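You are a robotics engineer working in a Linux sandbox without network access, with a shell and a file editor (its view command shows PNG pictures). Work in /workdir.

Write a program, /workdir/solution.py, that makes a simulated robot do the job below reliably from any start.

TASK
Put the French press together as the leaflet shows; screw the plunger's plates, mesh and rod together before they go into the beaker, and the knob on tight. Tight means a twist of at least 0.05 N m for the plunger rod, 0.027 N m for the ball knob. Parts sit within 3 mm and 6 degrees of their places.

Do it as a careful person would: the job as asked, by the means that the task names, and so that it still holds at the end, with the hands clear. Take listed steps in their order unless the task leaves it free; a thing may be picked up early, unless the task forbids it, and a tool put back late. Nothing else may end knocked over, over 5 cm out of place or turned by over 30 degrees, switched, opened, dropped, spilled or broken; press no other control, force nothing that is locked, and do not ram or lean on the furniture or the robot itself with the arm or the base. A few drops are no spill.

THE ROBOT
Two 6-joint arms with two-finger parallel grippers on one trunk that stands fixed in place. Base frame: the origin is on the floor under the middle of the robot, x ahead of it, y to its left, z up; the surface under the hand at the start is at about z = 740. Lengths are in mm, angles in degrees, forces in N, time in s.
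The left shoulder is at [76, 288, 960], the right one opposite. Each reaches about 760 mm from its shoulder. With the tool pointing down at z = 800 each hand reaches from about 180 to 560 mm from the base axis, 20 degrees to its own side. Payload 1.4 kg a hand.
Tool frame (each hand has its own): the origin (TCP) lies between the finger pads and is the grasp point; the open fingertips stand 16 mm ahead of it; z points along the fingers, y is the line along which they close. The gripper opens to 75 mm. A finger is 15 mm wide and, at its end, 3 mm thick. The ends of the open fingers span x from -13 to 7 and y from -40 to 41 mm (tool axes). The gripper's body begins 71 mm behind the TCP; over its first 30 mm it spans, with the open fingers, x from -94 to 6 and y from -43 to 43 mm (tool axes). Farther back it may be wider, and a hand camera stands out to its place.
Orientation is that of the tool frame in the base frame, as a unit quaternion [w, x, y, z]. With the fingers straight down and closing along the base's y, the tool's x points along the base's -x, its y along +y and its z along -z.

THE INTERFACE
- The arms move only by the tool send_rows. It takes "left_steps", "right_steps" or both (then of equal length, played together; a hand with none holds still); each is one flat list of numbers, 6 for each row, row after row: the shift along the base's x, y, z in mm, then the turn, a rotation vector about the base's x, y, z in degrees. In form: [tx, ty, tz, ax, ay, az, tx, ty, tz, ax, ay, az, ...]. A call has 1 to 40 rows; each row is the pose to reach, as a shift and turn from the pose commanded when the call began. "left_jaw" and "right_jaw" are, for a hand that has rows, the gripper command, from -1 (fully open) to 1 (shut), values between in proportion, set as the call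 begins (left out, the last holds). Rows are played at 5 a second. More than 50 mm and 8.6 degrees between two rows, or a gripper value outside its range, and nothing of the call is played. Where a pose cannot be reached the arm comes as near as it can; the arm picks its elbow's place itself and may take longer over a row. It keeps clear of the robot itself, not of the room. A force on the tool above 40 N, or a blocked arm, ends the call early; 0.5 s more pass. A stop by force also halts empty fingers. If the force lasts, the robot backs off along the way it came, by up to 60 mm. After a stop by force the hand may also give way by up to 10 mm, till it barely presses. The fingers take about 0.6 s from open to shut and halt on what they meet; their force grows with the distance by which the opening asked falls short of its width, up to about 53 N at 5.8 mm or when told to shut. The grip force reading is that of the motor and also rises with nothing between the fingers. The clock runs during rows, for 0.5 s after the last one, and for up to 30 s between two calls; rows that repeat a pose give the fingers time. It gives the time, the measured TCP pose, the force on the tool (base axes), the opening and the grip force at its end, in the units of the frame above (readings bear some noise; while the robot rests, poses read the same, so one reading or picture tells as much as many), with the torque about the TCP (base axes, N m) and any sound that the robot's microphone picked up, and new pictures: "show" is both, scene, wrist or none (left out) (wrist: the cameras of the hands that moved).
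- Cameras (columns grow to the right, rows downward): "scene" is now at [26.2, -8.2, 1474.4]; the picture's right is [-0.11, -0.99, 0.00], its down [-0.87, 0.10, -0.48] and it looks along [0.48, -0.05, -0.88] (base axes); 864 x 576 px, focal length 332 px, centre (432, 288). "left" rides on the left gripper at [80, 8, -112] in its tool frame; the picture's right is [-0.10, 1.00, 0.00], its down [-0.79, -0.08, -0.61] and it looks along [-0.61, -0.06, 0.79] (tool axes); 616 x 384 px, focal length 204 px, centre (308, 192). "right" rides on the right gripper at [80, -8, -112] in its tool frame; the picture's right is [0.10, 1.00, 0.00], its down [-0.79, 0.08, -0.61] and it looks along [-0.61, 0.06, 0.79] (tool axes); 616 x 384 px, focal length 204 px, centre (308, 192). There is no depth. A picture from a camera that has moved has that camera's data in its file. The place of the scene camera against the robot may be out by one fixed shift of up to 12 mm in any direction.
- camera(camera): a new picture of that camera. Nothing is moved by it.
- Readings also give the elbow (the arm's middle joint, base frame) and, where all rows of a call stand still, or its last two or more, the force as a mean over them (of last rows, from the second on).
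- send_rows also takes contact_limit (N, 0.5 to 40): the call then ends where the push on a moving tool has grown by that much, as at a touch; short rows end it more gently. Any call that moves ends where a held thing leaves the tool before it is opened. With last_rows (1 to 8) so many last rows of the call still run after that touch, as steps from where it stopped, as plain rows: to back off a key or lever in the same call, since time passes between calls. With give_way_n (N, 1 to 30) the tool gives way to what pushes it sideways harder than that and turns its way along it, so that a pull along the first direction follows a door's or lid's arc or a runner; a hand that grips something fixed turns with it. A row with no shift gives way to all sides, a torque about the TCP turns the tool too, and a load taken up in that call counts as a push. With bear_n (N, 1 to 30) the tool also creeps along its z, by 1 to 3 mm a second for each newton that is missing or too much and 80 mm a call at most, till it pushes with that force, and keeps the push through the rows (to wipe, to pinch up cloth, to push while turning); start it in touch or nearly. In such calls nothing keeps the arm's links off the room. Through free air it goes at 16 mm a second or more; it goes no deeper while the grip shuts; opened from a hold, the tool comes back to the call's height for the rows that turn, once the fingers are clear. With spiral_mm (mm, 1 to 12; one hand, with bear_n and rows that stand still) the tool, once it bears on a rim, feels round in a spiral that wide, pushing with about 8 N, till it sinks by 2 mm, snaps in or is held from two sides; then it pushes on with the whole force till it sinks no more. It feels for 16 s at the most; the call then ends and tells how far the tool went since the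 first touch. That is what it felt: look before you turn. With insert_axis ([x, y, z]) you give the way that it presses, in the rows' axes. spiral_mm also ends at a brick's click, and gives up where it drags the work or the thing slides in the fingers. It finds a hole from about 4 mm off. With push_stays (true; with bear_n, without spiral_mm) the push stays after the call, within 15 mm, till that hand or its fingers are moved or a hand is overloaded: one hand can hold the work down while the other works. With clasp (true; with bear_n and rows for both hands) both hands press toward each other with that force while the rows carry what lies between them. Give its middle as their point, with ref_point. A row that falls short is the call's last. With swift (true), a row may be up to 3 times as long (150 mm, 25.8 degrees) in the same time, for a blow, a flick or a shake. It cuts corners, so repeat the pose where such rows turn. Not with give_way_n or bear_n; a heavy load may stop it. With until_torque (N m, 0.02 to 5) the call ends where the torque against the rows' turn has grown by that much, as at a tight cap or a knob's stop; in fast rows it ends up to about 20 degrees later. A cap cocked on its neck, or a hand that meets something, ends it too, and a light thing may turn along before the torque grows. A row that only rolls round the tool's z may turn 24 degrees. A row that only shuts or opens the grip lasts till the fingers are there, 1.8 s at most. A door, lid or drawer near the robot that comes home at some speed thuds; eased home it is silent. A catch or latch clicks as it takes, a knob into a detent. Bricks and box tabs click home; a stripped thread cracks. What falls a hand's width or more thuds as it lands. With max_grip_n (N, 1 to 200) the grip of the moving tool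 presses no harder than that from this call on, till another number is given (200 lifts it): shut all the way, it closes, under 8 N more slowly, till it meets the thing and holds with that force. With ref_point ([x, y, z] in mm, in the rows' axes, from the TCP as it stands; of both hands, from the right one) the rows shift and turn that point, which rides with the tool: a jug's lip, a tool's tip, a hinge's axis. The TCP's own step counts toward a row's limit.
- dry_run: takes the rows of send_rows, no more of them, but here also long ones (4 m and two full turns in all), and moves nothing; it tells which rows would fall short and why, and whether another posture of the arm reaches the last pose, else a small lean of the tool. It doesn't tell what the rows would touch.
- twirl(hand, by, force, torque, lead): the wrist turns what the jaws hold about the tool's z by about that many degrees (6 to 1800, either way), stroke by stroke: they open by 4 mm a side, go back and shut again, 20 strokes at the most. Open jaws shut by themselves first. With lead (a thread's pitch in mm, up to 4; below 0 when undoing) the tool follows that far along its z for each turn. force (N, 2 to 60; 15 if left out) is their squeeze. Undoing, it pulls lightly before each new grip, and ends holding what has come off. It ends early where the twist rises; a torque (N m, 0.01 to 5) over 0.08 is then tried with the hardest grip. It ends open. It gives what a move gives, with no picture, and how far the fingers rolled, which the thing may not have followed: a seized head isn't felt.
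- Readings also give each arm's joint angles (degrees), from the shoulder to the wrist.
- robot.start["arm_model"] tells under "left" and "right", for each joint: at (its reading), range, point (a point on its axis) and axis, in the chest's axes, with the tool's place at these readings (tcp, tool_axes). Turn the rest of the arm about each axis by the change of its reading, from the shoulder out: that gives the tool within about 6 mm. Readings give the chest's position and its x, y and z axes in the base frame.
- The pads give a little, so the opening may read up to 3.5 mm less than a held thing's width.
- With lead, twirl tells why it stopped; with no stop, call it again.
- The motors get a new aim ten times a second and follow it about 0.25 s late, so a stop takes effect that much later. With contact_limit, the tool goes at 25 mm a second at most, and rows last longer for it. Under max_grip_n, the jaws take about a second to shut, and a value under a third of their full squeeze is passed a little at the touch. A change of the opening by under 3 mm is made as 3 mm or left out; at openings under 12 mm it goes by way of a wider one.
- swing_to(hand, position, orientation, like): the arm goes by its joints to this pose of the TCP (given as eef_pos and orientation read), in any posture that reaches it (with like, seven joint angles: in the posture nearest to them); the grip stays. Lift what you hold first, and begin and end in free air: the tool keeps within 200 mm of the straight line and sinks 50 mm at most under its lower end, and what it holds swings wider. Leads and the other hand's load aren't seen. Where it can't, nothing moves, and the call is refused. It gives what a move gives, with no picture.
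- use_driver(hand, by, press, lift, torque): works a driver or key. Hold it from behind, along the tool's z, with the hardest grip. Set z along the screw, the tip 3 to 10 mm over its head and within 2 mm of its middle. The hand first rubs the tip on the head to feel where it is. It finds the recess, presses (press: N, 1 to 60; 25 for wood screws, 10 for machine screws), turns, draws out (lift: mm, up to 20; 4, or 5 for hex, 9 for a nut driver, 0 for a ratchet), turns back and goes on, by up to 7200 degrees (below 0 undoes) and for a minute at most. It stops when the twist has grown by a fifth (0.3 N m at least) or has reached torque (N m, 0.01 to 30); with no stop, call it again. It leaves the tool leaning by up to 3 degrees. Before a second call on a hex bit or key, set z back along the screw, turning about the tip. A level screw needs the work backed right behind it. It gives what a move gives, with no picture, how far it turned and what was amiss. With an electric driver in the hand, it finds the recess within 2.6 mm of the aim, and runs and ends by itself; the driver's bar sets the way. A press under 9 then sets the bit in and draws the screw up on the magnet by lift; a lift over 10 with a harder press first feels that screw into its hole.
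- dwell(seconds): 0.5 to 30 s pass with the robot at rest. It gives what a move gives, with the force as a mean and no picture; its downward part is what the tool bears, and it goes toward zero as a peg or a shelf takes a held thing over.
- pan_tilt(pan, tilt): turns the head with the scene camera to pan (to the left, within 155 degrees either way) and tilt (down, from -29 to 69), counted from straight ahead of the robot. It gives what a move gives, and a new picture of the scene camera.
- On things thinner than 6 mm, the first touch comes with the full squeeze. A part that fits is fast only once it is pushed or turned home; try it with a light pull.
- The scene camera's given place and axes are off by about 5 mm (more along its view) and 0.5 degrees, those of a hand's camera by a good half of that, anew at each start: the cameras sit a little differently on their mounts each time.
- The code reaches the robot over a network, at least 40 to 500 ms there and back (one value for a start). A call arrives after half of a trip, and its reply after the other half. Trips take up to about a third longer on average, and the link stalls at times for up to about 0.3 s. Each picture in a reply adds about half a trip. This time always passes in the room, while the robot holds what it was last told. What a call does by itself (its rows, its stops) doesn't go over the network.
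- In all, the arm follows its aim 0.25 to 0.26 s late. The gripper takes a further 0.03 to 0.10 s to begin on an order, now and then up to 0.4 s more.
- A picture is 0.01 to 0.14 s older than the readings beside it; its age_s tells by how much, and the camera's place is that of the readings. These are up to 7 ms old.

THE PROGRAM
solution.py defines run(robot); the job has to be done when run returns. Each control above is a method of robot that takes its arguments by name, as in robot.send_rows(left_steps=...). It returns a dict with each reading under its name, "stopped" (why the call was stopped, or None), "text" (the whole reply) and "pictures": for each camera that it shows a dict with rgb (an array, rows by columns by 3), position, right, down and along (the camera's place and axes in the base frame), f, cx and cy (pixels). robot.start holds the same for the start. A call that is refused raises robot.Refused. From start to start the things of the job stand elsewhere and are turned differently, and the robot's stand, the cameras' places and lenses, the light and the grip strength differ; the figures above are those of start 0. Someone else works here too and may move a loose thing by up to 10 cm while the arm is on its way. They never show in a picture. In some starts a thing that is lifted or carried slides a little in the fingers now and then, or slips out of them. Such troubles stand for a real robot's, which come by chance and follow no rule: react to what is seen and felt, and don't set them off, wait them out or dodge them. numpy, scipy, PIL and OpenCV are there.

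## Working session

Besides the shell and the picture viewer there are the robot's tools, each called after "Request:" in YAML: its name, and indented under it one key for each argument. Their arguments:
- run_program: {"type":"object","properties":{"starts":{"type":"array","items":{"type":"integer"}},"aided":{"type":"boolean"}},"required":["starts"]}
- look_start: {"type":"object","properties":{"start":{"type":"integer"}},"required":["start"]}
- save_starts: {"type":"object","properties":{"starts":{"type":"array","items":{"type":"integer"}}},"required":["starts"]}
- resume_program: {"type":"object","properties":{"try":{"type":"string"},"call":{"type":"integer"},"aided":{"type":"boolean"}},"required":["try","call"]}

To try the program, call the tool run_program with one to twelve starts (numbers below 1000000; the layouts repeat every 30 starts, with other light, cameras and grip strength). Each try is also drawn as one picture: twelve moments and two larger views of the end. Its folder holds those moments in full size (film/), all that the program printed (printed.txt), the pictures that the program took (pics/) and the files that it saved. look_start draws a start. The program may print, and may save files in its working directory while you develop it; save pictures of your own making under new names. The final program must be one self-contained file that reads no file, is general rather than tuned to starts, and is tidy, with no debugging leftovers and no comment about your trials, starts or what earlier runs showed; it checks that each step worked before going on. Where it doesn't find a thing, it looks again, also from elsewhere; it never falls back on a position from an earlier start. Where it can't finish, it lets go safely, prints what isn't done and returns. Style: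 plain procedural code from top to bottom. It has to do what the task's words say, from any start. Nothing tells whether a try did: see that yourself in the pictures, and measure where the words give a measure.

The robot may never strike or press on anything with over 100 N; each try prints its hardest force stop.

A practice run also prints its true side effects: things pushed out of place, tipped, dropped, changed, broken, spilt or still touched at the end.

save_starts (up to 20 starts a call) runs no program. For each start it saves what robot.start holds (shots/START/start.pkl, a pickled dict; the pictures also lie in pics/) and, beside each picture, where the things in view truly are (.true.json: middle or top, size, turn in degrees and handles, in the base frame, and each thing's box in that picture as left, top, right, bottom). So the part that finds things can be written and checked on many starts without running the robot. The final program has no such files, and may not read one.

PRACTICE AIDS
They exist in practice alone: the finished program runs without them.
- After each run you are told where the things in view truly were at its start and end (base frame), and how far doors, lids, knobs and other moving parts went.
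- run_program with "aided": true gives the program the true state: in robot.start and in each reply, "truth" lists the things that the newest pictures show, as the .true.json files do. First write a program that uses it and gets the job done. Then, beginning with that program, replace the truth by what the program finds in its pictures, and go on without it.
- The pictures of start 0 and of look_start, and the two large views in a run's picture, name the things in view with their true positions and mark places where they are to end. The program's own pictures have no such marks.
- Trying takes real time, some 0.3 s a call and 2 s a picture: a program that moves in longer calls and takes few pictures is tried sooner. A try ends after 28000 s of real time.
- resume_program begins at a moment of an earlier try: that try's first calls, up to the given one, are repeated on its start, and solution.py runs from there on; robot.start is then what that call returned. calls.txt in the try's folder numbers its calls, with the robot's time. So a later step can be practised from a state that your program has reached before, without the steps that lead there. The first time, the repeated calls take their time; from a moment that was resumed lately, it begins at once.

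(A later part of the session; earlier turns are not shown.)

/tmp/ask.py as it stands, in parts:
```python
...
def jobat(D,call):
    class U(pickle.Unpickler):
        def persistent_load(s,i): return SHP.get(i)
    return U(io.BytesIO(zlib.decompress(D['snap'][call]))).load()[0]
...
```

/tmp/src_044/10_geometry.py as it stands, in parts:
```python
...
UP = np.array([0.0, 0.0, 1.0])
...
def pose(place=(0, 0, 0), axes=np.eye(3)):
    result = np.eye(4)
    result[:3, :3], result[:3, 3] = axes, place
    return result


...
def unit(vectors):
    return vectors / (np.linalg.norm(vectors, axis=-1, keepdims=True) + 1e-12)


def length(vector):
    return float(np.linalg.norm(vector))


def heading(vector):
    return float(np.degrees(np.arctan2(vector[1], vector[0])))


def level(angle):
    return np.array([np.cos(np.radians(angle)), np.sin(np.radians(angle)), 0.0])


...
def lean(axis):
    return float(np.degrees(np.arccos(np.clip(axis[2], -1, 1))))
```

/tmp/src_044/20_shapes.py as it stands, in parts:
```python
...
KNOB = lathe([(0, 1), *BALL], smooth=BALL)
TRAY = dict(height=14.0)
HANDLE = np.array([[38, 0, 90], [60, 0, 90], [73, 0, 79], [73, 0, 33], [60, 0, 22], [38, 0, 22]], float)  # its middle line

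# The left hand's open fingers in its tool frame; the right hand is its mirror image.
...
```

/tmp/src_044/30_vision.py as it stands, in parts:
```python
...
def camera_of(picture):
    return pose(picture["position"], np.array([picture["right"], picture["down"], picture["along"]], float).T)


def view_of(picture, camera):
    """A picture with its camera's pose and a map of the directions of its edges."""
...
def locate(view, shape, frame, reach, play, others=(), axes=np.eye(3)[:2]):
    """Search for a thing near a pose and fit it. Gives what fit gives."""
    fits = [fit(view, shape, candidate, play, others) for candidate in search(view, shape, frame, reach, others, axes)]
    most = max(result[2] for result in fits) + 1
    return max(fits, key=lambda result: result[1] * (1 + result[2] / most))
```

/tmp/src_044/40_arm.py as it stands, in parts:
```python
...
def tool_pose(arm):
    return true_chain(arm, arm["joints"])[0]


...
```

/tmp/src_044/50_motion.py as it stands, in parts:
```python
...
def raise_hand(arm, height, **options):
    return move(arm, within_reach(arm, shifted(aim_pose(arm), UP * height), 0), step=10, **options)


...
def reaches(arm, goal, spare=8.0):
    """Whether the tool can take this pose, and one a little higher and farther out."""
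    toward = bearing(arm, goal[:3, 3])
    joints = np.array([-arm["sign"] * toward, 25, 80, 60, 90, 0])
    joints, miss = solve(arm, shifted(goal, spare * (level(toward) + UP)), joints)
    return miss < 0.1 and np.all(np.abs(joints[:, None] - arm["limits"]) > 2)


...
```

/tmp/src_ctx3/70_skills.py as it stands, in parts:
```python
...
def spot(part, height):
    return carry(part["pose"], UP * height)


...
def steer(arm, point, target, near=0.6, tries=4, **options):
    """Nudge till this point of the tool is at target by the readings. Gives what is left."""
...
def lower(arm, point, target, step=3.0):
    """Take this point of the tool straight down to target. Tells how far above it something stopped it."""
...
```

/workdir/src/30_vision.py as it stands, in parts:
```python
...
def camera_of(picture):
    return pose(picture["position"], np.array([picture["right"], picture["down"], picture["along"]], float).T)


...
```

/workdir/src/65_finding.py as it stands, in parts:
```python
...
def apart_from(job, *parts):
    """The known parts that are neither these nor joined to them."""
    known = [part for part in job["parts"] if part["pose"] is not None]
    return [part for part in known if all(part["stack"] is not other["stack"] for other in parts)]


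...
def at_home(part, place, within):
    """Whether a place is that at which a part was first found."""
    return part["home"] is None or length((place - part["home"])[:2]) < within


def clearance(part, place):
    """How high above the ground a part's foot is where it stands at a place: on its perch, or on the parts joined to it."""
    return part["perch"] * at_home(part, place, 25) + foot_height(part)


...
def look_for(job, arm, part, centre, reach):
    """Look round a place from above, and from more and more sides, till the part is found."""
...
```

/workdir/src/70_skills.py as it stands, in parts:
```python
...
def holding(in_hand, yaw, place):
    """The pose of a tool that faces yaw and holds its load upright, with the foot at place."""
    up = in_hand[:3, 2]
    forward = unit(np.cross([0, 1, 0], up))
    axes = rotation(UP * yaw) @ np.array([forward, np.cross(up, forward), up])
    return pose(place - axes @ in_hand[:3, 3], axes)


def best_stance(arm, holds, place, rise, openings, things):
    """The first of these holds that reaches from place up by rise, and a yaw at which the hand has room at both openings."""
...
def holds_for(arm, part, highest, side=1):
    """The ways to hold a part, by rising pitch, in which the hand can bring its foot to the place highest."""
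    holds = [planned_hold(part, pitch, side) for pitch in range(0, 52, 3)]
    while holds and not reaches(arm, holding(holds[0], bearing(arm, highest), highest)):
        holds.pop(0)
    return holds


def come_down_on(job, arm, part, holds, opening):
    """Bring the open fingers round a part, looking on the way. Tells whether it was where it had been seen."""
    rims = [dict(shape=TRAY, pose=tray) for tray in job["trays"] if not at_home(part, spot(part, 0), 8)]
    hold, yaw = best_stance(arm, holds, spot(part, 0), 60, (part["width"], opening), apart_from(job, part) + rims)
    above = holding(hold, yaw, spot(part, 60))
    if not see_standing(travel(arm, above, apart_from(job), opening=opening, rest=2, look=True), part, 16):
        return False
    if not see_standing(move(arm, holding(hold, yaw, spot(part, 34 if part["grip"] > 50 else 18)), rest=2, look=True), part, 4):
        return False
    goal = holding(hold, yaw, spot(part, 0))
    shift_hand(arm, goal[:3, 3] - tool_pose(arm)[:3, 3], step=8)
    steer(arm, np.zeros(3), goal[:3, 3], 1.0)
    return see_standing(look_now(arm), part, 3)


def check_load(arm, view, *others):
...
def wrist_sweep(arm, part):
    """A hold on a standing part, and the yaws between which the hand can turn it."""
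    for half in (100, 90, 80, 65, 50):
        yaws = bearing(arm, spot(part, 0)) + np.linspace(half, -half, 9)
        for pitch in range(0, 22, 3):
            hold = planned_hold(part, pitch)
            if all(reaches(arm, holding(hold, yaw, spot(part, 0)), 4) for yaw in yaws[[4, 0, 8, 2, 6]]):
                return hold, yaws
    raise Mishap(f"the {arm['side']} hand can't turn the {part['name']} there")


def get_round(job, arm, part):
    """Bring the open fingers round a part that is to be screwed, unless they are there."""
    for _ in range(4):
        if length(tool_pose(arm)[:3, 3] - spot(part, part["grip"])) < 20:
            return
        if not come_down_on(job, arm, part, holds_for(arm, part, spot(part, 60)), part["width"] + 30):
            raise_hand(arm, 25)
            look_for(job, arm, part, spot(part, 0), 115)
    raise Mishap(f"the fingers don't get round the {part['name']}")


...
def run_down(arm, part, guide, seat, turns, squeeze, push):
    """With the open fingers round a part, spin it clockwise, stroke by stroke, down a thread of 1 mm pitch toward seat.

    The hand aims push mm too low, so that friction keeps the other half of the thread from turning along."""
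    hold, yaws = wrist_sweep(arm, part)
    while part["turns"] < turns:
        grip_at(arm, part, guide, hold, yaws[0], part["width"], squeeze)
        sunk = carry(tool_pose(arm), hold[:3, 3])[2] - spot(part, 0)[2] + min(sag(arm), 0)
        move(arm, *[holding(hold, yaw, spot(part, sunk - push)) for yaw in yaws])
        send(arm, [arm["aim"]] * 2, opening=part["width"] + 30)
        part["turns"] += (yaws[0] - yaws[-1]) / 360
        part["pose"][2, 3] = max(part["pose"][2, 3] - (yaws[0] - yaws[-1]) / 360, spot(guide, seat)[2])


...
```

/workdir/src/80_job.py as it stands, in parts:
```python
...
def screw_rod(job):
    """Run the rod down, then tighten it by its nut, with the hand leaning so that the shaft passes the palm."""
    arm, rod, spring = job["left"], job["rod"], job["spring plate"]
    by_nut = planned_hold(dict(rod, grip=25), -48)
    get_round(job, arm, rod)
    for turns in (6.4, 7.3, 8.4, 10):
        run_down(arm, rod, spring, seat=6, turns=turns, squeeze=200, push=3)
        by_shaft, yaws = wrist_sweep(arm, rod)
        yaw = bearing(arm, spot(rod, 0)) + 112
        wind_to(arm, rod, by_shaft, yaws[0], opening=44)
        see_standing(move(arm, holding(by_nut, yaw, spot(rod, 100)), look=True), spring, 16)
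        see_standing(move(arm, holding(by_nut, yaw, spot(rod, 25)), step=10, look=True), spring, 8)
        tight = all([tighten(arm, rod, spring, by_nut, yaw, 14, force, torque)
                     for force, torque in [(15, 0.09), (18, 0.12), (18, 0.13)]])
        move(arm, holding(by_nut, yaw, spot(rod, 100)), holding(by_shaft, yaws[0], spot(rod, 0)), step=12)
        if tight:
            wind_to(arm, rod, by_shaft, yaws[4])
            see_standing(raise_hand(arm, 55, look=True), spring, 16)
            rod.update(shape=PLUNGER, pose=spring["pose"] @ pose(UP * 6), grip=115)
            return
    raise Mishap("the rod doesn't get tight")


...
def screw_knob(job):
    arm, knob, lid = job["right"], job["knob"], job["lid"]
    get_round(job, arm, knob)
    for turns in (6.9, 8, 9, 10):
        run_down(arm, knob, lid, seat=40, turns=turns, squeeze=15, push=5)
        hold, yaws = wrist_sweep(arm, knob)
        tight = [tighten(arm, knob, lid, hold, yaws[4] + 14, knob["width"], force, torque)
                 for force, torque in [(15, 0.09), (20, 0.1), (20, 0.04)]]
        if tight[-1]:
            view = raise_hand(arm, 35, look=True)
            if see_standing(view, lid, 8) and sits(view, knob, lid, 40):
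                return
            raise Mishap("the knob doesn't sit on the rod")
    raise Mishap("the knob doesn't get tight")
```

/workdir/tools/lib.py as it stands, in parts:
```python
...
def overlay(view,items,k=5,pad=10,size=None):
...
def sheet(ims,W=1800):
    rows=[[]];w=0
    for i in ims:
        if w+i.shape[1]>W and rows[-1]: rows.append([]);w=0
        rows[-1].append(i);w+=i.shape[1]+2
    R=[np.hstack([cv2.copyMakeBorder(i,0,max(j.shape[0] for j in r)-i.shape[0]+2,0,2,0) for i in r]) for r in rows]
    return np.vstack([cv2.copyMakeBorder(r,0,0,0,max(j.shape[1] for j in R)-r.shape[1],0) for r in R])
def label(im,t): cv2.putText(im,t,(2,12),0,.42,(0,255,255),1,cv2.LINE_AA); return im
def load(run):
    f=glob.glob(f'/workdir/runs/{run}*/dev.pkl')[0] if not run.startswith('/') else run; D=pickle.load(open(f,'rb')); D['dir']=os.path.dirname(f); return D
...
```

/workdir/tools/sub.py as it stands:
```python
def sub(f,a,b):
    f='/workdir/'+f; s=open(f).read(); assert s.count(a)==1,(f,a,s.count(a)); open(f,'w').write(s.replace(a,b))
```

View /tmp/m.png

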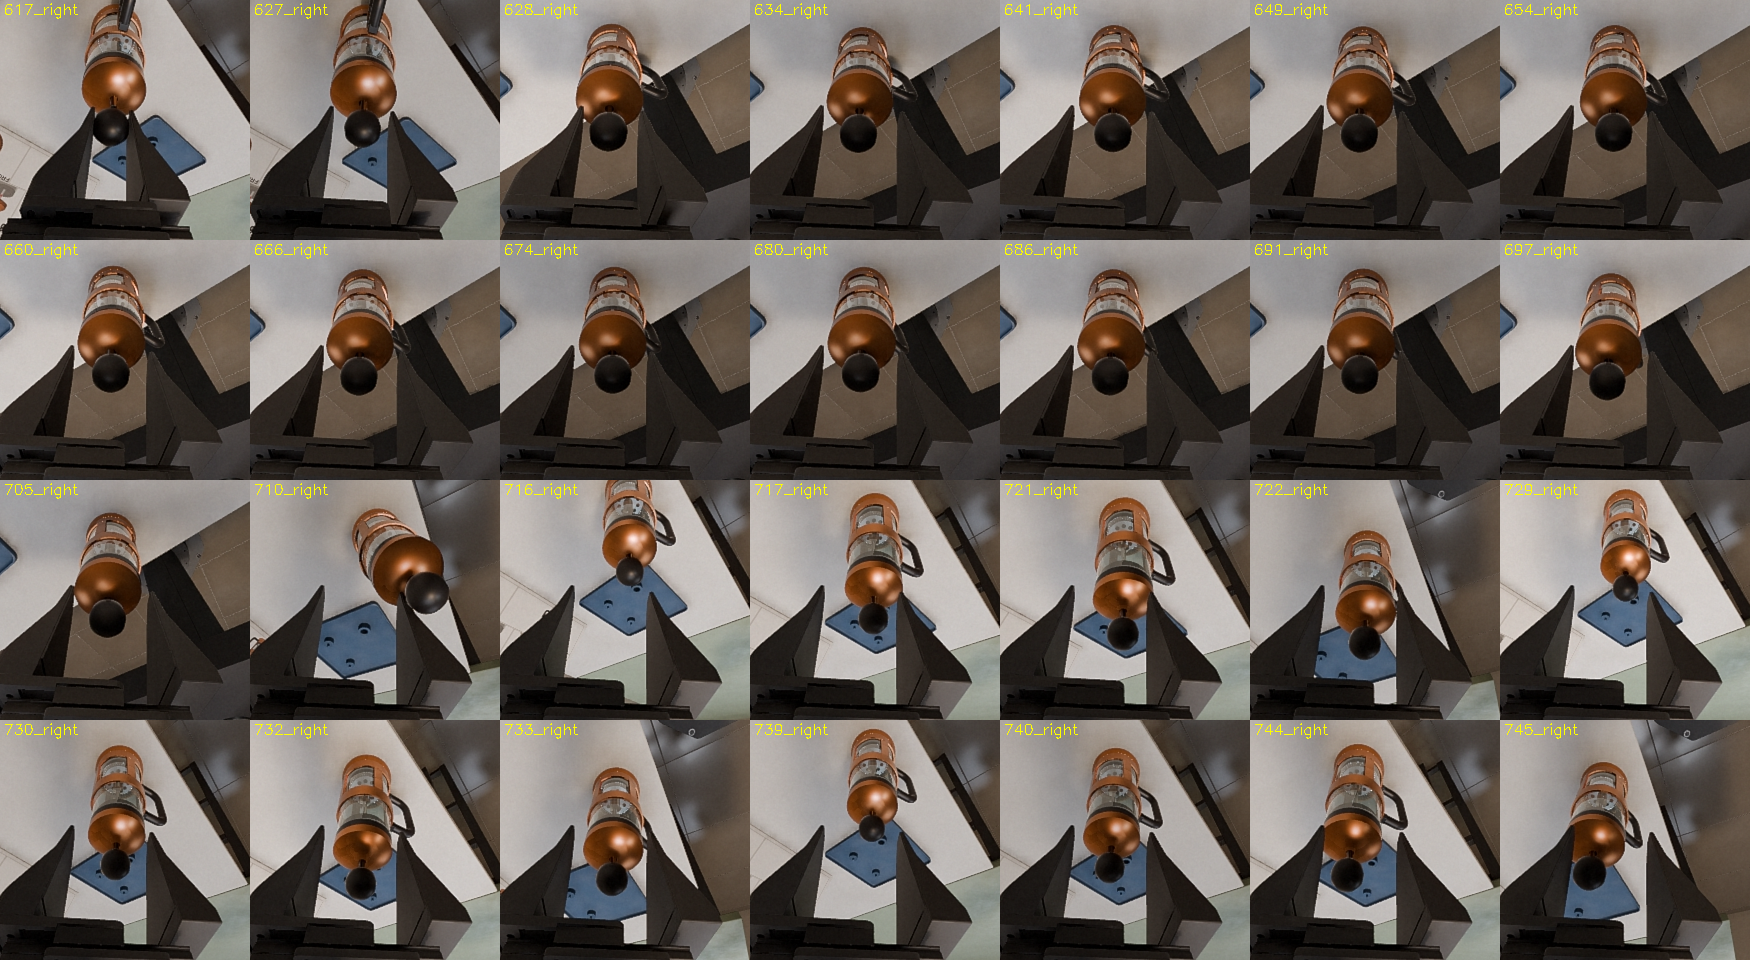

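```bash
cd /workdir/runs/044_start191/pics; python3 - <<'EOF'
import json,glob,numpy as np
np.set_printoptions(precision=1,suppress=True)
exec(open('/workdir/src/10_geometry.py').read())
M=pose([80,-8,-112],np.array([[0.10,1,0],[-0.79,0.08,-0.61],[-0.61,0.06,0.79]]).T)
fs=sorted(glob.glob('*_right.json'))
for f in fs[-52:]:
    j=json.load(open(f)); C=pose(j['position'],np.array([j['right'],j['down'],j['along']]).T); T=C@np.linalg.inv(M)
    print(f[:3],T[:3,3].round(),'lean',round(lean(-unit(T[:3,2]))),'yaw',round(heading(np.cross(T[:3,1],UP))),end=' | ' if int(fs.index(f))%3 else '\n')
EOF
sed -n '590,660p' ../calls.txt | awk '{printf "%s:%s:%s ",$1,$2,substr($4,1,3)}'; ls ../film
```

```text
512 [418.  20. 981.] lean 20 yaw 37 | 514 [392.  -0. 960.] lean 14 yaw 37
519 [391.  -0. 953.] lean 13 yaw 37 | 524 [393.   1. 957.] lean 14 yaw 37 | 528 [391.   1. 954.] lean 14 yaw 37
533 [393.   2. 956.] lean 14 yaw 37 | 551 [394.   2. 969.] lean 14 yaw 37 | 552 [ 502. -203.  829.] lean 13 yaw 9
553 [ 504. -201.  788.] lean 12 yaw 9 | 555 [ 501. -201.  764.] lean 12 yaw 9 | 556 [ 501. -201.  763.] lean 12 yaw 9
558 [ 497. -202.  791.] lean 12 yaw 9 | 559 [417.  20. 977.] lean 19 yaw 37 | 561 [393.  -0. 955.] lean 12 yaw 37
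566 [391.   6. 951.] lean 13 yaw 37 | 568 [390.   6. 952.] lean 13 yaw 37 | 573 [386.   4. 952.] lean 13 yaw 37
579 [389.   5. 952.] lean 13 yaw 37 | 587 [393.   1. 959.] lean 13 yaw 37 | 592 [397.  -5. 951.] lean 13 yaw 37
597 [394.  -7. 953.] lean 12 yaw 37 | 602 [397.  -4. 953.] lean 13 yaw 37 | 607 [394.  -7. 952.] lean 12 yaw 37
614 [394.   1. 959.] lean 13 yaw 37 | 617 [390.  -1. 955.] lean 12 yaw 37 | 627 [389.  -2. 947.] lean 13 yaw 37
628 [393.  -4. 944.] lean 6 yaw 137 | 634 [396.  -5. 945.] lean 6 yaw 137 | 641 [395.  -1. 944.] lean 6 yaw 137
649 [394.  -1. 944.] lean 6 yaw 137 | 654 [394.   3. 943.] lean 6 yaw 137 | 660 [393.   3. 942.] lean 5 yaw 137
666 [395.   2. 941.] lean 6 yaw 137 | 674 [393.   7. 941.] lean 6 yaw 137 | 680 [391.   8. 940.] lean 6 yaw 137
686 [393.   7. 940.] lean 6 yaw 137 | 691 [391.  10. 940.] lean 6 yaw 137 | 697 [392.  10. 939.] lean 6 yaw 137
705 [386.  19. 939.] lean 6 yaw 137 | 710 [387.  29. 940.] lean 10 yaw 54 | 716 [ 384.   29. 1003.] lean 19 yaw 40
717 [368.  20. 959.] lean 18 yaw 40 | 721 [368.  20. 942.] lean 18 yaw 40 | 722 [367.  17. 938.] lean 6 yaw 55
729 [ 371.   18. 1002.] lean 16 yaw 41 | 730 [361.  23. 956.] lean 15 yaw 41 | 732 [353.  20. 940.] lean 15 yaw 41
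733 [366.  20. 940.] lean 7 yaw 55 | 739 [ 368.   21. 1000.] lean 16 yaw 41 | 740 [355.  23. 955.] lean 15 yaw 42
744 [352.  37. 940.] lean 15 yaw 42 | 745 [353.  35. 940.] lean 7 yaw 57 | 590:1177.2:sen 591:1178.9:sen 592:1180.2:sen 593:1181.4:sen 594:1184.8:sen 595:1192.5:sen 596:1193.9:sen 597:1201.7:sen 598:1203.3:sen 599:1206.9:sen 600:1214.6:sen 601:1216.1:sen 602:1223.8:sen 603:1225.6:sen 604:1226.8:sen 605:1230.3:sen 606:1238.0:sen 607:1239.5:sen 608:1247.2:sen 609:1249.0:sen 610:1252.4:sen 611:1260.1:sen 612:1261.6:sen 613:1269.4:sen 614:1271.2:sen 615:1272.4:sen 616:1273.6:sen 617:1274.8:sen 618:1278.2:sen 619:1286.2:sen 620:1287.6:sen 621:1295.2:sen 622:1296.9:sen 623:1298.1:sen 624:1301.5:sen 625:1309.2:sen 626:1310.6:sen 627:1318.4:sen 628:1320.1:sen 629:1323.5:sen 630:1331.3:sen 631:1332.7:sen 632:1340.6:sen 633:1342.4:sen 634:1345.8:sen 635:1353.5:sen 636:1354.9:sen 637:1362.7:sen 638:1364.7:sen 639:1365.9:sen 640:1369.3:sen 641:1377.1:sen 642:1378.5:sen 643:1386.3:sen 644:1388.3:sen 645:1389.5:sen 646:1390.7:sen 647:1394.2:sen 648:1402.1:sen 649:1403.7:sen 650:1411.4:sen 651:1413.3:sen 652:1416.9:sen 653:1424.6:sen 654:1426.1:sen 655:1431.5:sen 656:1433.5:sen 657:1434.9:sen 658:1436.3:sen 659:1438.0:sen 660:1442.6:sen 00_0s.png
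01_66s.png
02_123s.png
03_175s.png
04_246s.png
05_343s.png
06_532s.png
07_737s.png
08_958s.png
09_1119s.png
10_1318s.png
11_1514s.png
```

```bash
cd /workdir; cat > /tmp/a191.py <<'EOF'
exec(open('/workdir/tools/lib.py').read())
import json
ims=[]
for n in (627,697,705,710,716,717,721,722,729,732,739,744):
    f=f'/workdir/runs/044_start191/pics/{n}_right'; j=json.load(open(f+'.json')); j['rgb']=cv2.imread(f+'.png')[...,::-1].copy()
    v=view_of(j,camera_of(j))
    lid,m,c=locate(v,LID,pose([385,20,876.5]),48,[20,20,8,.05,.05,5])
    kn,mk,ck=locate(v,KNOB,lid@pose(UP*40),10,STANDING)
    lid2,m2,_=locate(v,LID,pose([385,20,876.5]),48,STANDING)
    print(n,'lid',lid[:3,3].round(),round(m,2),'fixed z',lid2[:3,3].round(),round(m2,2),'knob',kn[:3,3].round(),round(mk,2),ck)
    ims.append(label(overlay(v,[(LID,lid),(KNOB,kn)],size=280,pad=25),str(n)))
cv2.imwrite('/tmp/m.png',sheet(ims,1500))
EOF
python3 /tmp/a191.py
```

```text
627 lid [406.   7. 877.] 0.55 fixed z [407.   8. 877.] 0.59 knob [409.  10. 917.] 0.4 53
697 lid [384.  33. 879.] 0.63 fixed z [383.  33. 877.] 0.6 knob [379.  32. 919.] 0.64 56
705 lid [379.  41. 879.] 0.66 fixed z [378.  41. 877.] 0.62 knob [376.  38. 919.] 0.62 55
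710 lid [362.  54. 873.] 0.41 fixed z [362.  50. 877.] 0.42 knob [353.  49. 913.] 0.49 55
716 lid [402.  65. 882.] 0.63 fixed z [405.  68. 877.] 0.52 knob [402.  64. 922.] 0.65 47
717 lid [400.  63. 883.] 0.64 fixed z [404.  67. 877.] 0.49 knob [401.  62. 923.] 0.63 51
721 lid [399.  61. 875.] 0.49 fixed z [399.  60. 876.] 0.49 knob [409.  69. 915.] 0.46 50
722 lid [395.  59. 880.] 0.61 fixed z [397.  62. 877.] 0.54 knob [395.  60. 920.] 0.74 51
729 lid [404.  65. 882.] 0.67 fixed z [406.  68. 877.] 0.59 knob [405.  65. 922.] 0.87 43
732 lid [398.  59. 884.] 0.6 fixed z [398.  60. 876.] 0.53 knob [401.  62. 924.] 0.64 51
739 lid [403.  65. 881.] 0.64 fixed z [405.  67. 877.] 0.57 knob [404.  65. 921.] 0.79 46
744 lid [399.  62. 878.] 0.53 fixed z [401.  63. 877.] 0.47 knob [402.  63. 918.] 0.47 54
```

View /tmp/m.png

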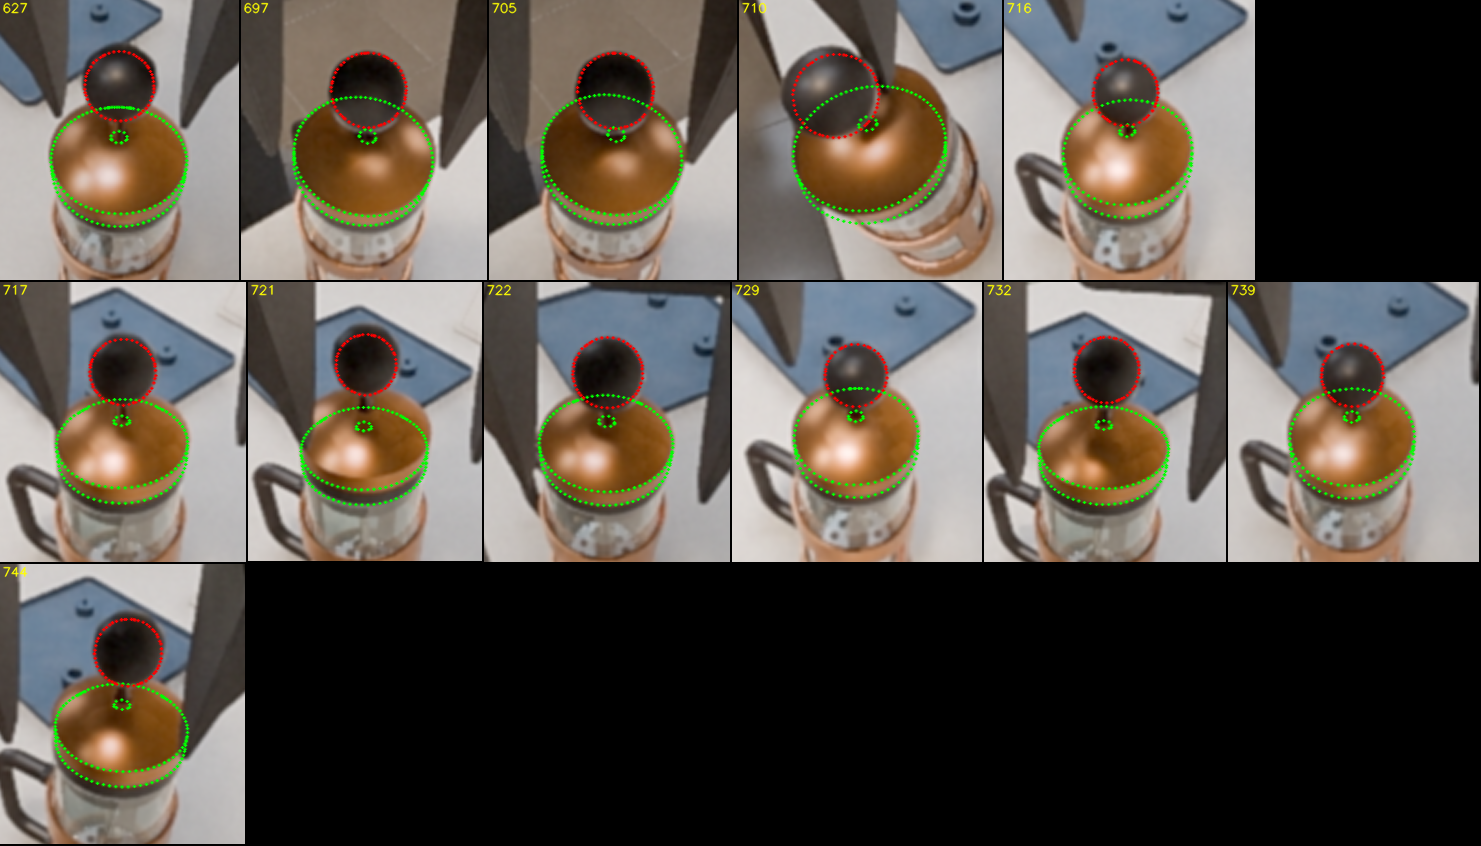

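```bash
cd /workdir; for r in runs/03[4-9]_* runs/043_*; do [ -f $r/log.txt ] && awk -v n=$(basename $r) '/grip_at knob/{split($0,a,"|"); split(a[3],b," "); if(!k++){x0=b[1];y0=b[2]} x=b[1];y=b[2]} /grip_at rod/{split($0,a,"|"); split(a[2],b," "); if(!q++){u0=b[1];v0=b[2]} u=b[1];v=b[2]} /out of reach/{o++} END{if(k)printf "%s knob r=%.0f drift %.0f n%d | rod r=%.0f drift %.0f n%d oor %d\n",n,sqrt((x0-76)^2+(y0+288)^2),sqrt((x-x0)^2+(y-y0)^2),k,sqrt((u0-76)^2+(v0-288)^2),sqrt((u-u0)^2+(v-v0)^2),q,o}' $r/log.txt; done | sort -t= -k2 -n | awk '{if(NR%4==0||$3>"r=375"||$5>4||$10>8)print}'
```

```text
037_start132 knob r=334 drift 5 n16 | rod r=358 drift 28 n15 oor 0
036_start125 knob r=336 drift 1 n16 | rod r=332 drift 38 n15 oor 0
037_start138 knob r=337 drift 4 n16 | rod r=331 drift 30 n15 oor 0
038_start150 knob r=337 drift 2 n16 | rod r=254 drift 12 n15 oor 0
034_start95 knob r=338 drift 1 n16 | rod r=334 drift 23 n15 oor 0
043_start185 knob r=338 drift 2 n16 | rod r=333 drift 10 n15 oor 0
037_start140 knob r=339 drift 3 n16 | rod r=339 drift 17 n15 oor 0
039_start159 knob r=340 drift 2 n16 | rod r=349 drift 28 n15 oor 0
034_start110 knob r=341 drift 1 n16 | rod r=340 drift 30 n15 oor 0
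039_start162 knob r=341 drift 4 n16 | rod r=362 drift 18 n15 oor 0
038_start145 knob r=342 drift 4 n16 | rod r=284 drift 23 n15 oor 0
039_start155 knob r=343 drift 5 n16 | rod r=333 drift 15 n15 oor 0
043_start180 knob r=343 drift 1 n16 | rod r=254 drift 29 n15 oor 0
037_start135 knob r=344 drift 3 n16 | rod r=332 drift 10 n15 oor 0
039_start145 knob r=344 drift 3 n16 | rod r=284 drift 21 n15 oor 0
037_start134 knob r=345 drift 3 n16 | rod r=333 drift 30 n15 oor 0
038_start141 knob r=346 drift 2 n16 | rod r=345 drift 21 n15 oor 0
039_start164 knob r=346 drift 3 n16 | rod r=332 drift 29 n15 oor 0
034_start113 knob r=347 drift 4 n16 | rod r=331 drift 34 n15 oor 0
036_start120 knob r=347 drift 2 n16 | rod r=255 drift 34 n15 oor 0
036_start123 knob r=348 drift 4 n16 | rod r=280 drift 17 n15 oor 0
036_start126 knob r=349 drift 4 n16 | rod r=346 drift 23 n15 oor 0
038_start142 knob r=349 drift 2 n16 | rod r=294 drift 28 n15 oor 0
038_start151 knob r=349 drift 3 n16 | rod r=294 drift 14 n15 oor 0
039_start156 knob r=349 drift 4 n16 | rod r=345 drift 9 n15 oor 0
039_start157 knob r=349 drift 3 n16 | rod r=342 drift 26 n20 oor 0
036_start121 knob r=350 drift 3 n16 | rod r=293 drift 33 n15 oor 0
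038_start146 knob r=350 drift 2 n16 | rod r=332 drift 17 n15 oor 0
039_start153 knob r=350 drift 4 n16 | rod r=280 drift 26 n15 oor 0
039_start160 knob r=350 drift 3 n16 | rod r=317 drift 11 n15 oor 0
043_start168 knob r=350 drift 4 n16 | rod r=334 drift 25 n15 oor 0
034_start115 knob r=351 drift 2 n16 | rod r=284 drift 21 n20 oor 0
043_start183 knob r=351 drift 4 n16 | rod r=280 drift 33 n15 oor 0
034_start116 knob r=352 drift 4 n16 | rod r=332 drift 25 n15 oor 0
037_start137 knob r=352 drift 4 n16 | rod r=276 drift 36 n15 oor 0
038_start143 knob r=352 drift 4 n16 | rod r=336 drift 17 n15 oor 0
034_start112 knob r=353 drift 5 n31 | rod r=295 drift 11 n15 oor 0
035_start112 knob r=353 drift 1 n12 | rod r=298 drift 0 n0 oor 0
036_start112 knob r=354 drift 2 n16 | rod r=294 drift 4 n15 oor 0
036_start127 knob r=354 drift 4 n16 | rod r=344 drift 24 n15 oor 0
043_start181 knob r=354 drift 4 n16 | rod r=294 drift 11 n15 oor 0
043_start186 knob r=355 drift 4 n16 | rod r=346 drift 18 n15 oor 0
043_start187 knob r=355 drift 4 n16 | rod r=345 drift 15 n15 oor 0
038_start147 knob r=356 drift 2 n16 | rod r=329 drift 15 n15 oor 0
038_start139 knob r=363 drift 2 n16 | rod r=380 drift 24 n15 oor 0
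043_start179 knob r=363 drift 1 n16 | rod r=385 drift 7 n15 oor 0
043_start188 knob r=366 drift 4 n16 | rod r=384 drift 19 n15 oor 0
034_start106 knob r=368 drift 2 n16 | rod r=401 drift 26 n15 oor 0
043_start182 knob r=368 drift 6 n16 | rod r=384 drift 7 n15 oor 0
036_start122 knob r=370 drift 1 n16 | rod r=381 drift 20 n15 oor 0
036_start124 knob r=371 drift 4 n16 | rod r=358 drift 31 n15 oor 0
039_start158 knob r=371 drift 1 n16 | rod r=384 drift 28 n15 oor 0
038_start149 knob r=372 drift 2 n16 | rod r=381 drift 27 n15 oor 0
037_start136 knob r=373 drift 0 n16 | rod r=398 drift 43 n15 oor 0
036_start119 knob r=374 drift 5 n16 | rod r=385 drift 19 n15 oor 0
036_start128 knob r=374 drift 3 n16 | rod r=385 drift 25 n15 oor 0
043_start184 knob r=374 drift 1 n16 | rod r=358 drift 39 n15 oor 0
038_start144 knob r=377 drift 3 n16 | rod r=378 drift 39 n15 oor 0
034_start103 knob r=378 drift 4 n16 | rod r=378 drift 26 n15 oor 0
037_start133 knob r=379 drift 3 n16 | rod r=380 drift 30 n15 oor 0
037_start148 knob r=379 drift 2 n16 | rod r=393 drift 27 n15 oor 0
037_start154 knob r=380 drift 3 n16 | rod r=360 drift 19 n15 oor 0
038_start152 knob r=382 drift 3 n16 | rod r=383 drift 36 n15 oor 0
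034_start114 knob r=383 drift 4 n16 | rod r=379 drift 11 n15 oor 0
039_start163 knob r=385 drift 2 n16 | rod r=377 drift 6 n15 oor 0
034_start118 knob r=397 drift 4 n16 | rod r=396 drift 28 n15 oor 0
036_start131 knob r=407 drift 2 n16 | rod r=414 drift 21 n15 oor 0
037_start161 knob r=410 drift 2 n16 | rod r=413 drift 31 n15 oor 0
```

```bash
cd /workdir; cat > solution.py <<'EOF'
import numpy as np
def tr(r):
    t={x['name']:x for x in r.get('truth') or []}.get('mesh disc')
    return f"{t['foot_top_z']} t{t.get('tilt')}" if t else ''
def run(robot):
    at=np.zeros(3); y=np.array([-np.sin(np.radians(-22.7)),np.cos(np.radians(-22.7)),0])
    for dy,dz in [(0,-2),(0,-1),(0,0),(0,1),(0,2),(0,3),(0,4),(0,5),(0,6),(1.5,0),(-1.5,0),(3,0),(-3,0),(3,2),(-3,2),(3,-2),(-3,-2)]:
        to=dy*y+[0,0,dz]
        robot.send_rows(left_steps=[*(to-at+[0,0,10]),0,0,0]*2,left_jaw=-1)
        a=robot.send_rows(left_steps=[0,0,-10,0,0,0]*3); at=to
        r=robot.send_rows(left_steps=[0]*18,left_jaw=1.0,max_grip_n=30,show='wrist')
        print(dy,dz,np.round(np.array(a['left_eef_pos'])-[500,230,760],1),np.round(np.array(r['left_eef_pos'])-a['left_eef_pos'],1),r['left_opening'],tr(r))
        if r['left_opening']<45: return
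        robot.send_rows(left_steps=[0]*18,left_jaw=-1)
EOF
```

```text
(no output)
```

Request:
resume_program:
  try: "044_start201"
  call: 137
  aided: true

```text
start 201: the program ran to its end; ended at 379 s after 68 calls; force stops 0; side effects: press tray a is still touched; picture: runs/047_start201/film.png
truly, at the start (base frame, mm): copper frame middle [466.0, -29.0, 789.0], turned 41.0 degrees; glass beaker middle [444.0, -344.0, 806.0], turned -89.0 degrees; bottom plate middle [416.0, 237.0, 759.0], turned -88.0 degrees; mesh disc middle [506.0, 240.0, 757.0], turned -88.0 degrees; spring plate middle [509.0, 150.0, 759.0], turned -88.0 degrees; strainer collar middle [442.0, -248.0, 756.0], turned -89.0 degrees; copper lid middle [348.0, -345.0, 757.0], turned -89.0 degrees; plunger rod middle [419.0, 147.0, 821.0], turned -88.0 degrees; ball knob middle [346.0, -249.0, 757.0], turned -89.0 degrees; teal tray middle [395.0, -296.0, 747.0], turned -89.0 degrees; blue tray middle [463.0, 193.0, 752.0], turned -88.0 degrees
truly, at the end (base frame, mm): copper frame middle [311.0, -7.0, 789.0], turned 59.0 degrees; glass beaker middle [300.0, -25.0, 812.0], turned -33.0 degrees; bottom plate middle [416.0, 237.0, 759.0], turned -88.0 degrees; mesh disc middle [506.0, 240.0, 757.0], turned -85.0 degrees; spring plate middle [509.0, 150.0, 759.0], turned -88.0 degrees; strainer collar middle [442.0, -248.0, 756.0], turned -89.0 degrees; copper lid middle [348.0, -345.0, 757.0], turned -89.0 degrees; plunger rod middle [419.0, 147.0, 821.0], turned -88.0 degrees; ball knob middle [346.0, -249.0, 757.0], turned -89.0 degrees; blue tray middle [463.0, 194.0, 752.0], turned -88.0 degrees; red napkin middle [411.0, -626.0, 756.0],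 its own corners [[376.0, -599.0, 741.0], [423.0, -547.0, 752.0], [509.0, -595.0, 766.0], [349.0, -722.0, 741.0]], 32% lying open; teal tray middle [395.0, -296.0, 747.0], turned -89.0 degrees; leaflet middle [762.0, -61.0, 873.0], turned -81.0 degrees
0 -2 [6.  8.9 4.7] [-1.2 -0.3 -4.2] 48.8 [756.0, 758.0] t0
0 -1 [4.  8.8 3.3] [-0.1 -0.3 -1.2] 48.5 [756.0, 758.0] t0
0 0 [4.  8.7 4.8] [-0.5  0.  -2.3] 48.5 [756.0, 759.0] t0
0 1 [3.8 9.  6.7] [ 0.8  0.  -1.4] 48.5 [756.0, 758.0] t0
0 2 [6.4 9.2 9.3] [-0.5 -0.2 -1. ] 48.5 [756.0, 758.0] t0
0 3 [5.3 9.5 8.2] [-1.3  0.2 -2. ] 48.5 [756.0, 759.0] t1
0 4 [ 5.7  9.4 10.9] [-1.4 -0.2 -2. ] 48.5 [756.0, 759.0] t1
0 5 [ 5.3  9.  10.1] [-0.8  0.5 -1.1] 48.5 [756.0, 758.0] t0
0 6 [ 5.   9.4 11.8] [ 0.2  0.  -0.9] 48.1 [756.0, 758.0] t0
1.5 0 [7.5 9.9 6.4] [-2.1  0.4 -4.2] 48.5 [757.0, 760.0] t0
-1.5 0 [6.  8.7 6.9] [-2.   0.3 -3.2] 48.5 [756.0, 759.0] t0
3 0 [ 7.6 10.6  5.3] [-1.2  0.6 -3.8] 48.5 [756.0, 759.0] t1
-3 0 [5.2 8.9 3.7] [-0.7 -1.5 -3.1] 48.5 [756.0, 758.0] t0
3 2 [ 6.6 10.5  8.4] [-1.5  0.2 -2.9] 48.5 [756.0, 759.0] t0
-3 2 [5.2 7.  8.6] [-1.5 -0.1 -2.5] 48.5 [756.0, 758.0] t0
3 -2 [7.  9.5 4.5] [-0.8  0.2 -2.5] 48.5 [756.0, 759.0] t0
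-3 -2 [3.9 7.1 2.6] [-1.1 -1.1 -2.3] 48.5 [756.0, 758.0] t1
```

```bash
cd /workdir; cat > solution.py <<'EOF'
import numpy as np
def run(robot):
    rng=np.random.default_rng(1); at=np.zeros(3); ops=[]
    for k in range(260):
        to=rng.uniform(-1,1,3)*[2.5,2,2]
        a=robot.send_rows(left_steps=[*(to-at+[0,0,8]),0,0,0]*2+[*(to-at),0,0,0]*3,left_jaw=-1); at=to
        r=robot.send_rows(left_steps=[0]*18,left_jaw=1.0,max_grip_n=30)
        ops.append(r['left_opening'])
        if r['left_opening']<45 or r['left_opening']>51:
            print(k,to,np.round(np.array(a['left_eef_pos'])-[500,230,760],1),np.round(np.array(r['left_eef_pos'])-a['left_eef_pos'],1),r['left_opening']); break
        robot.send_rows(left_steps=[0]*6,left_jaw=-1)
    print(len(ops),np.percentile(ops,[0,5,50,95,100]))
EOF
```

```text
(no output)
```

Request:
resume_program:
  try: "044_start201"
  call: 137

```text
start 201: the program ran to its end; ended at 1590 s after 780 calls; force stops 0; side effects: none; picture: runs/048_start201/film.png
truly, at the start (base frame, mm): copper frame middle [466.0, -29.0, 789.0], turned 41.0 degrees; glass beaker middle [444.0, -344.0, 806.0], turned -89.0 degrees; bottom plate middle [416.0, 237.0, 759.0], turned -88.0 degrees; mesh disc middle [506.0, 240.0, 757.0], turned -88.0 degrees; spring plate middle [509.0, 150.0, 759.0], turned -88.0 degrees; strainer collar middle [442.0, -248.0, 756.0], turned -89.0 degrees; copper lid middle [348.0, -345.0, 757.0], turned -89.0 degrees; plunger rod middle [419.0, 147.0, 821.0], turned -88.0 degrees; ball knob middle [346.0, -249.0, 757.0], turned -89.0 degrees; teal tray middle [395.0, -296.0, 747.0], turned -89.0 degrees; blue tray middle [463.0, 193.0, 752.0], turned -88.0 degrees
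truly, at the end (base frame, mm): copper frame middle [311.0, -7.0, 789.0], turned 59.0 degrees; glass beaker middle [300.0, -25.0, 812.0], turned -33.0 degrees; bottom plate middle [416.0, 238.0, 759.0], turned -88.0 degrees; mesh disc middle [507.0, 240.0, 757.0], turned -85.0 degrees; spring plate middle [509.0, 151.0, 759.0], turned -88.0 degrees; strainer collar middle [442.0, -248.0, 756.0], turned -89.0 degrees; copper lid middle [348.0, -345.0, 757.0], turned -89.0 degrees; plunger rod middle [420.0, 148.0, 821.0], turned -87.0 degrees; ball knob middle [346.0, -249.0, 757.0], turned -89.0 degrees; blue tray middle [463.0, 195.0, 752.0], turned -88.0 degrees; red napkin middle [411.0, -626.0, 756.0], its own corners [[376.0, -599.0, 741.0], [423.0, -547.0, 752.0], [509.0, -595.0, 766.0], [349.0, -722.0, 741.0]], 32% lying open; teal tray middle [395.0, -296.0, 747.0], turned -89.0 degrees; leaflet middle [762.0, -61.0, 873.0], turned -81.0 degrees
260 [48.5 48.5 48.5 48.5 48.5]
```

```bash
cd /workdir; cat > solution.py <<'EOF'
import numpy as np
def tr(r):
    t={x['name']:x for x in r.get('truth') or []}.get('mesh disc')
    return f"{t['centre']} {t['foot_top_z']} t{t.get('tilt')}" if t else ''
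def run(robot):
    robot.send_rows(left_steps=[0]*18,left_jaw=-1)
    robot.send_rows(left_steps=[0,0,20,0,0,0]*2)
    robot.send_rows(left_steps=[-32,-22,0,0,0,0]*3)
    for dz in (28,30,32,34,36,38,41):
        a=robot.send_rows(left_steps=[c for k in range(1,7) for c in (0,0,-dz*min(k/4,1),0,0,0)])
        r=robot.send_rows(left_steps=[0]*18,left_jaw=1.0,max_grip_n=30)
        u=robot.send_rows(left_steps=[0,0,6,0,0,0,0,0,12,0,0,0,0,0,12,0,0,0],show='wrist')
        print(dz,a['left_eef_pos'],r['left_eef_pos'],r['left_opening'],u['left_opening'],tr(u))
        robot.send_rows(left_steps=[0,0,-10,0,0,0]*2)
        robot.send_rows(left_steps=[0]*18,left_jaw=-1)
        robot.send_rows(left_steps=[0,0,dz-2,0,0,0]*3)
EOF
```

```text
(no output)
```

Request:
resume_program:
  try: "044_start201"
  call: 138
  aided: true

```text
start 201: the program ran to its end; ended at 347 s after 45 calls; force stops 0; side effects: none; picture: runs/049_start201/film.png
truly, at the start (base frame, mm): copper frame middle [466.0, -29.0, 789.0], turned 41.0 degrees; glass beaker middle [444.0, -344.0, 806.0], turned -89.0 degrees; bottom plate middle [416.0, 237.0, 759.0], turned -88.0 degrees; mesh disc middle [506.0, 240.0, 757.0], turned -88.0 degrees; spring plate middle [509.0, 150.0, 759.0], turned -88.0 degrees; strainer collar middle [442.0, -248.0, 756.0], turned -89.0 degrees; copper lid middle [348.0, -345.0, 757.0], turned -89.0 degrees; plunger rod middle [419.0, 147.0, 821.0], turned -88.0 degrees; ball knob middle [346.0, -249.0, 757.0], turned -89.0 degrees; teal tray middle [395.0, -296.0, 747.0], turned -89.0 degrees; blue tray middle [463.0, 193.0, 752.0], turned -88.0 degrees
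truly, at the end (base frame, mm): copper frame middle [311.0, -7.0, 789.0], turned 59.0 degrees; glass beaker middle [300.0, -25.0, 812.0], turned -33.0 degrees; bottom plate middle [417.0, 236.0, 759.0], turned -88.0 degrees; mesh disc middle [473.0, 218.0, 745.0], turned 167.0 degrees; spring plate middle [510.0, 149.0, 759.0], turned -85.0 degrees; strainer collar middle [442.0, -248.0, 756.0], turned -89.0 degrees; copper lid middle [348.0, -345.0, 757.0], turned -89.0 degrees; plunger rod middle [420.0, 146.0, 821.0], turned -88.0 degrees; ball knob middle [346.0, -249.0, 757.0], turned -89.0 degrees; blue tray middle [463.0, 193.0, 752.0], turned -88.0 degrees; red napkin middle [411.0, -626.0, 756.0], its own corners [[376.0, -599.0, 741.0], [423.0, -547.0, 752.0], [509.0, -595.0, 766.0], [349.0, -722.0, 741.0]], 32% lying open; teal tray middle [395.0, -296.0, 747.0], turned -89.0 degrees; leaflet middle [762.0, -61.0, 873.0], turned -81.0 degrees
28 [472.5, 216.2, 759.5] [472.6, 216.5, 759.5] 49.2 49.2 [471.0, 218.0, 746.0] [745.0, 747.0] t179
30 [473.8, 215.5, 760.0] [474.0, 215.8, 759.9] 48.8 48.8 [473.0, 218.0, 746.0] [745.0, 747.0] t180
32 [474.7, 217.3, 759.4] [474.6, 217.7, 759.4] 48.5 48.5 [473.0, 217.0, 745.0] [744.0, 746.0] t180
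34 [474.4, 216.8, 759.4] [474.4, 217.8, 759.3] 48.5 48.5 [473.0, 218.0, 745.0] [744.0, 746.0] t180
36 [474.4, 214.5, 759.6] [473.9, 216.5, 759.5] 48.1 48.1 [473.0, 216.0, 745.0] [744.0, 747.0] t180
38 [473.9, 216.9, 759.4] [474.2, 217.0, 759.4] 48.1 48.1 [473.0, 218.0, 746.0] [744.0, 747.0] t179
41 [475.2, 215.4, 759.6] [474.2, 217.6, 759.1] 48.1 48.1 [473.0, 218.0, 746.0] [745.0, 747.0] t180
```

```bash
cd /workdir; cat exp/drops3.py; cat > /tmp/ed.py <<'EOF'
exec(open('tools/sub.py').read())
sub('src/20_shapes.py','''TRAY = dict(height=14.0)
''','''TRAY = dict(height=14.0)
PEG = dict(radius=11.0, height=20.0)  # the stand of a disc in its tray
''')
f='src/70_skills.py'
sub(f,'''def come_down_on(job, arm, part, holds, opening):
    """Bring the open fingers round a part, looking on the way. Tells whether it was where it had been seen."""
    rims = [dict(shape=TRAY, pose=tray) for tray in job["trays"] if not at_home(part, spot(part, 0), 8)]
    hold, yaw = best_stance(arm, holds, spot(part, 0), 60, (part["width"], opening), apart_from(job, part) + rims)
''','''def fixtures(job):
    """The trays' rims and pegs."""
    pegs = [dict(name="peg", shape=PEG, pose=pose(part["home"] - UP * part["perch"])) for part in job["parts"] if part["perch"]]
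    return pegs + [dict(shape=TRAY, pose=tray) for tray in job["trays"]]


def come_down_on(job, arm, part, holds, opening):
    """Bring the open fingers round a part, looking on the way. Tells whether it was where it had been seen."""
    things = apart_from(job, part) + ([] if at_home(part, spot(part, 0), 8) else fixtures(job))
    hold, yaw = best_stance(arm, holds, spot(part, 0), 60, (part["width"], opening), things)
''')
sub(f,'''    steer(arm, np.zeros(3), goal[:3, 3], 1.0)
    return see_standing''','''    steer(arm, np.zeros(3), goal[:3, 3], 1.0)
    if part["perch"] and not clearance(part, spot(part, 0)):  # a disc that lies flat is pinched off the ground
        lower(arm, np.zeros(3), goal[:3, 3] - UP * 6, 3, 1)
    return see_standing''')
sub(f,'''if all(reaches(arm, holding(hold, yaw, spot(part, 0)), 4) for yaw''','''if all(reaches(arm, holding(hold, yaw, spot(part, 0)), 10) for yaw''')
sub(f,'''def get_round(job, arm, part):
    """Bring the open fingers round a part that is to be screwed, unless they are there."""
    for _ in range(4):
        if length(tool_pose(arm)[:3, 3] - spot(part, part["grip"])) < 20:
            return
        if not come_down_on(job, arm, part, holds_for(arm, part, spot(part, 60)), part["width"] + 30):
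            raise_hand(arm, 25)
            look_for(job, arm, part, spot(part, 0), 115)
''','''def get_round(job, arm, part, guide):
    """Bring the open fingers round a part that is to be screwed onto guide, unless they are there."""
    for _ in range(4):
        if length(tool_pose(arm)[:3, 3] - spot(part, part["grip"])) < 20:
            return
        raise_hand(arm, 25)
        look_for(job, arm, guide, spot(guide, 0), 115)
        come_down_on(job, arm, part, holds_for(arm, part, spot(part, 60)), part["width"] + 30)
''')
sub(f,'''    hold, yaws = wrist_sweep(arm, part)
    while part["turns"] < turns:
''','''    while part["turns"] < turns:
        hold, yaws = wrist_sweep(arm, part)
''')
f='src/80_job.py'
sub(f,'get_round(job, arm, rod)','get_round(job, arm, rod, spring)')
sub(f,'get_round(job, arm, knob)','get_round(job, arm, knob, lid)')
EOF
python3 /tmp/ed.py; python3 - <<'EOF'
exec(open('/workdir/tools/lib.py').read())
__name__='x'; exec(open('/tmp/ask.py').read())
import time
D=load('043_start184'); job=jobat(D,max(D['snap'])); arm=job['right']; k=job['knob']
for r in (340,400,420,440,460,480,500):
    k['pose']=pose([*(arm['shoulder'][:2]+r*level(45)[:2]),917]); t=time.time()
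    try: h,y=wrist_sweep(arm,k); print('knob',r,round(lean(-h[:3,2])),round(y[0]-y[-1]),round(time.time()-t,2))
    except Mishap as e: print(r,e)
arm=job['left']; k=dict(job['rod'],grip=125)
for r in (340,400,420,440,460,480,500):
    k['pose']=pose([*(arm['shoulder'][:2]+r*level(0)[:2]),762]); t=time.time()
    try: h,y=wrist_sweep(arm,k); print('rod',r,round(lean(-h[:3,2])),round(y[0]-y[-1]),round(time.time()-t,2))
    except Mishap as e: print(r,e)
EOF
```

```text
_CUT=[None]; _DONE=set()
_plain_send=send
def send(arm,path,*a,**k):
    if _CUT[0] is not None and arm['load'] and len(path)>8:
        n=_CUT[0]; _CUT[0]=None
        _plain_send(arm,path[:n])
        log('DROP at',carry(tool_pose(arm),arm['load']['in_hand'][:3,3]))
        _plain_send(arm,path[n:n+3],opening=75)
        raise Mishap('forced drop')
    return _plain_send(arm,path,*a,**k)
_plain_bring=bring
def bring(job,arm,*a):
    n=arm['load']['name']; rng=np.random.default_rng(int(abs(job['robot'].start['left_eef_pos'][0])*100)+len(n))
    if n not in _DONE and (n=='lid' or n=='collar' and rng.random()<0.4): _CUT[0]=int(rng.integers(3,8))
    _DONE.add(n)
    return _plain_bring(job,arm,*a)
knob 340 0 200 0.02
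knob 400 0 200 0.02
knob 420 3 200 0.03
knob 440 6 200 0.05
knob 460 9 160 0.37
knob 480 15 130 0.49
knob 500 18 100 0.62
rod 340 0 200 0.02
rod 400 0 200 0.02
rod 420 0 200 0.02
rod 440 0 200 0.02
rod 460 6 200 0.03
rod 480 9 180 0.18
rod 500 18 130 0.47
```

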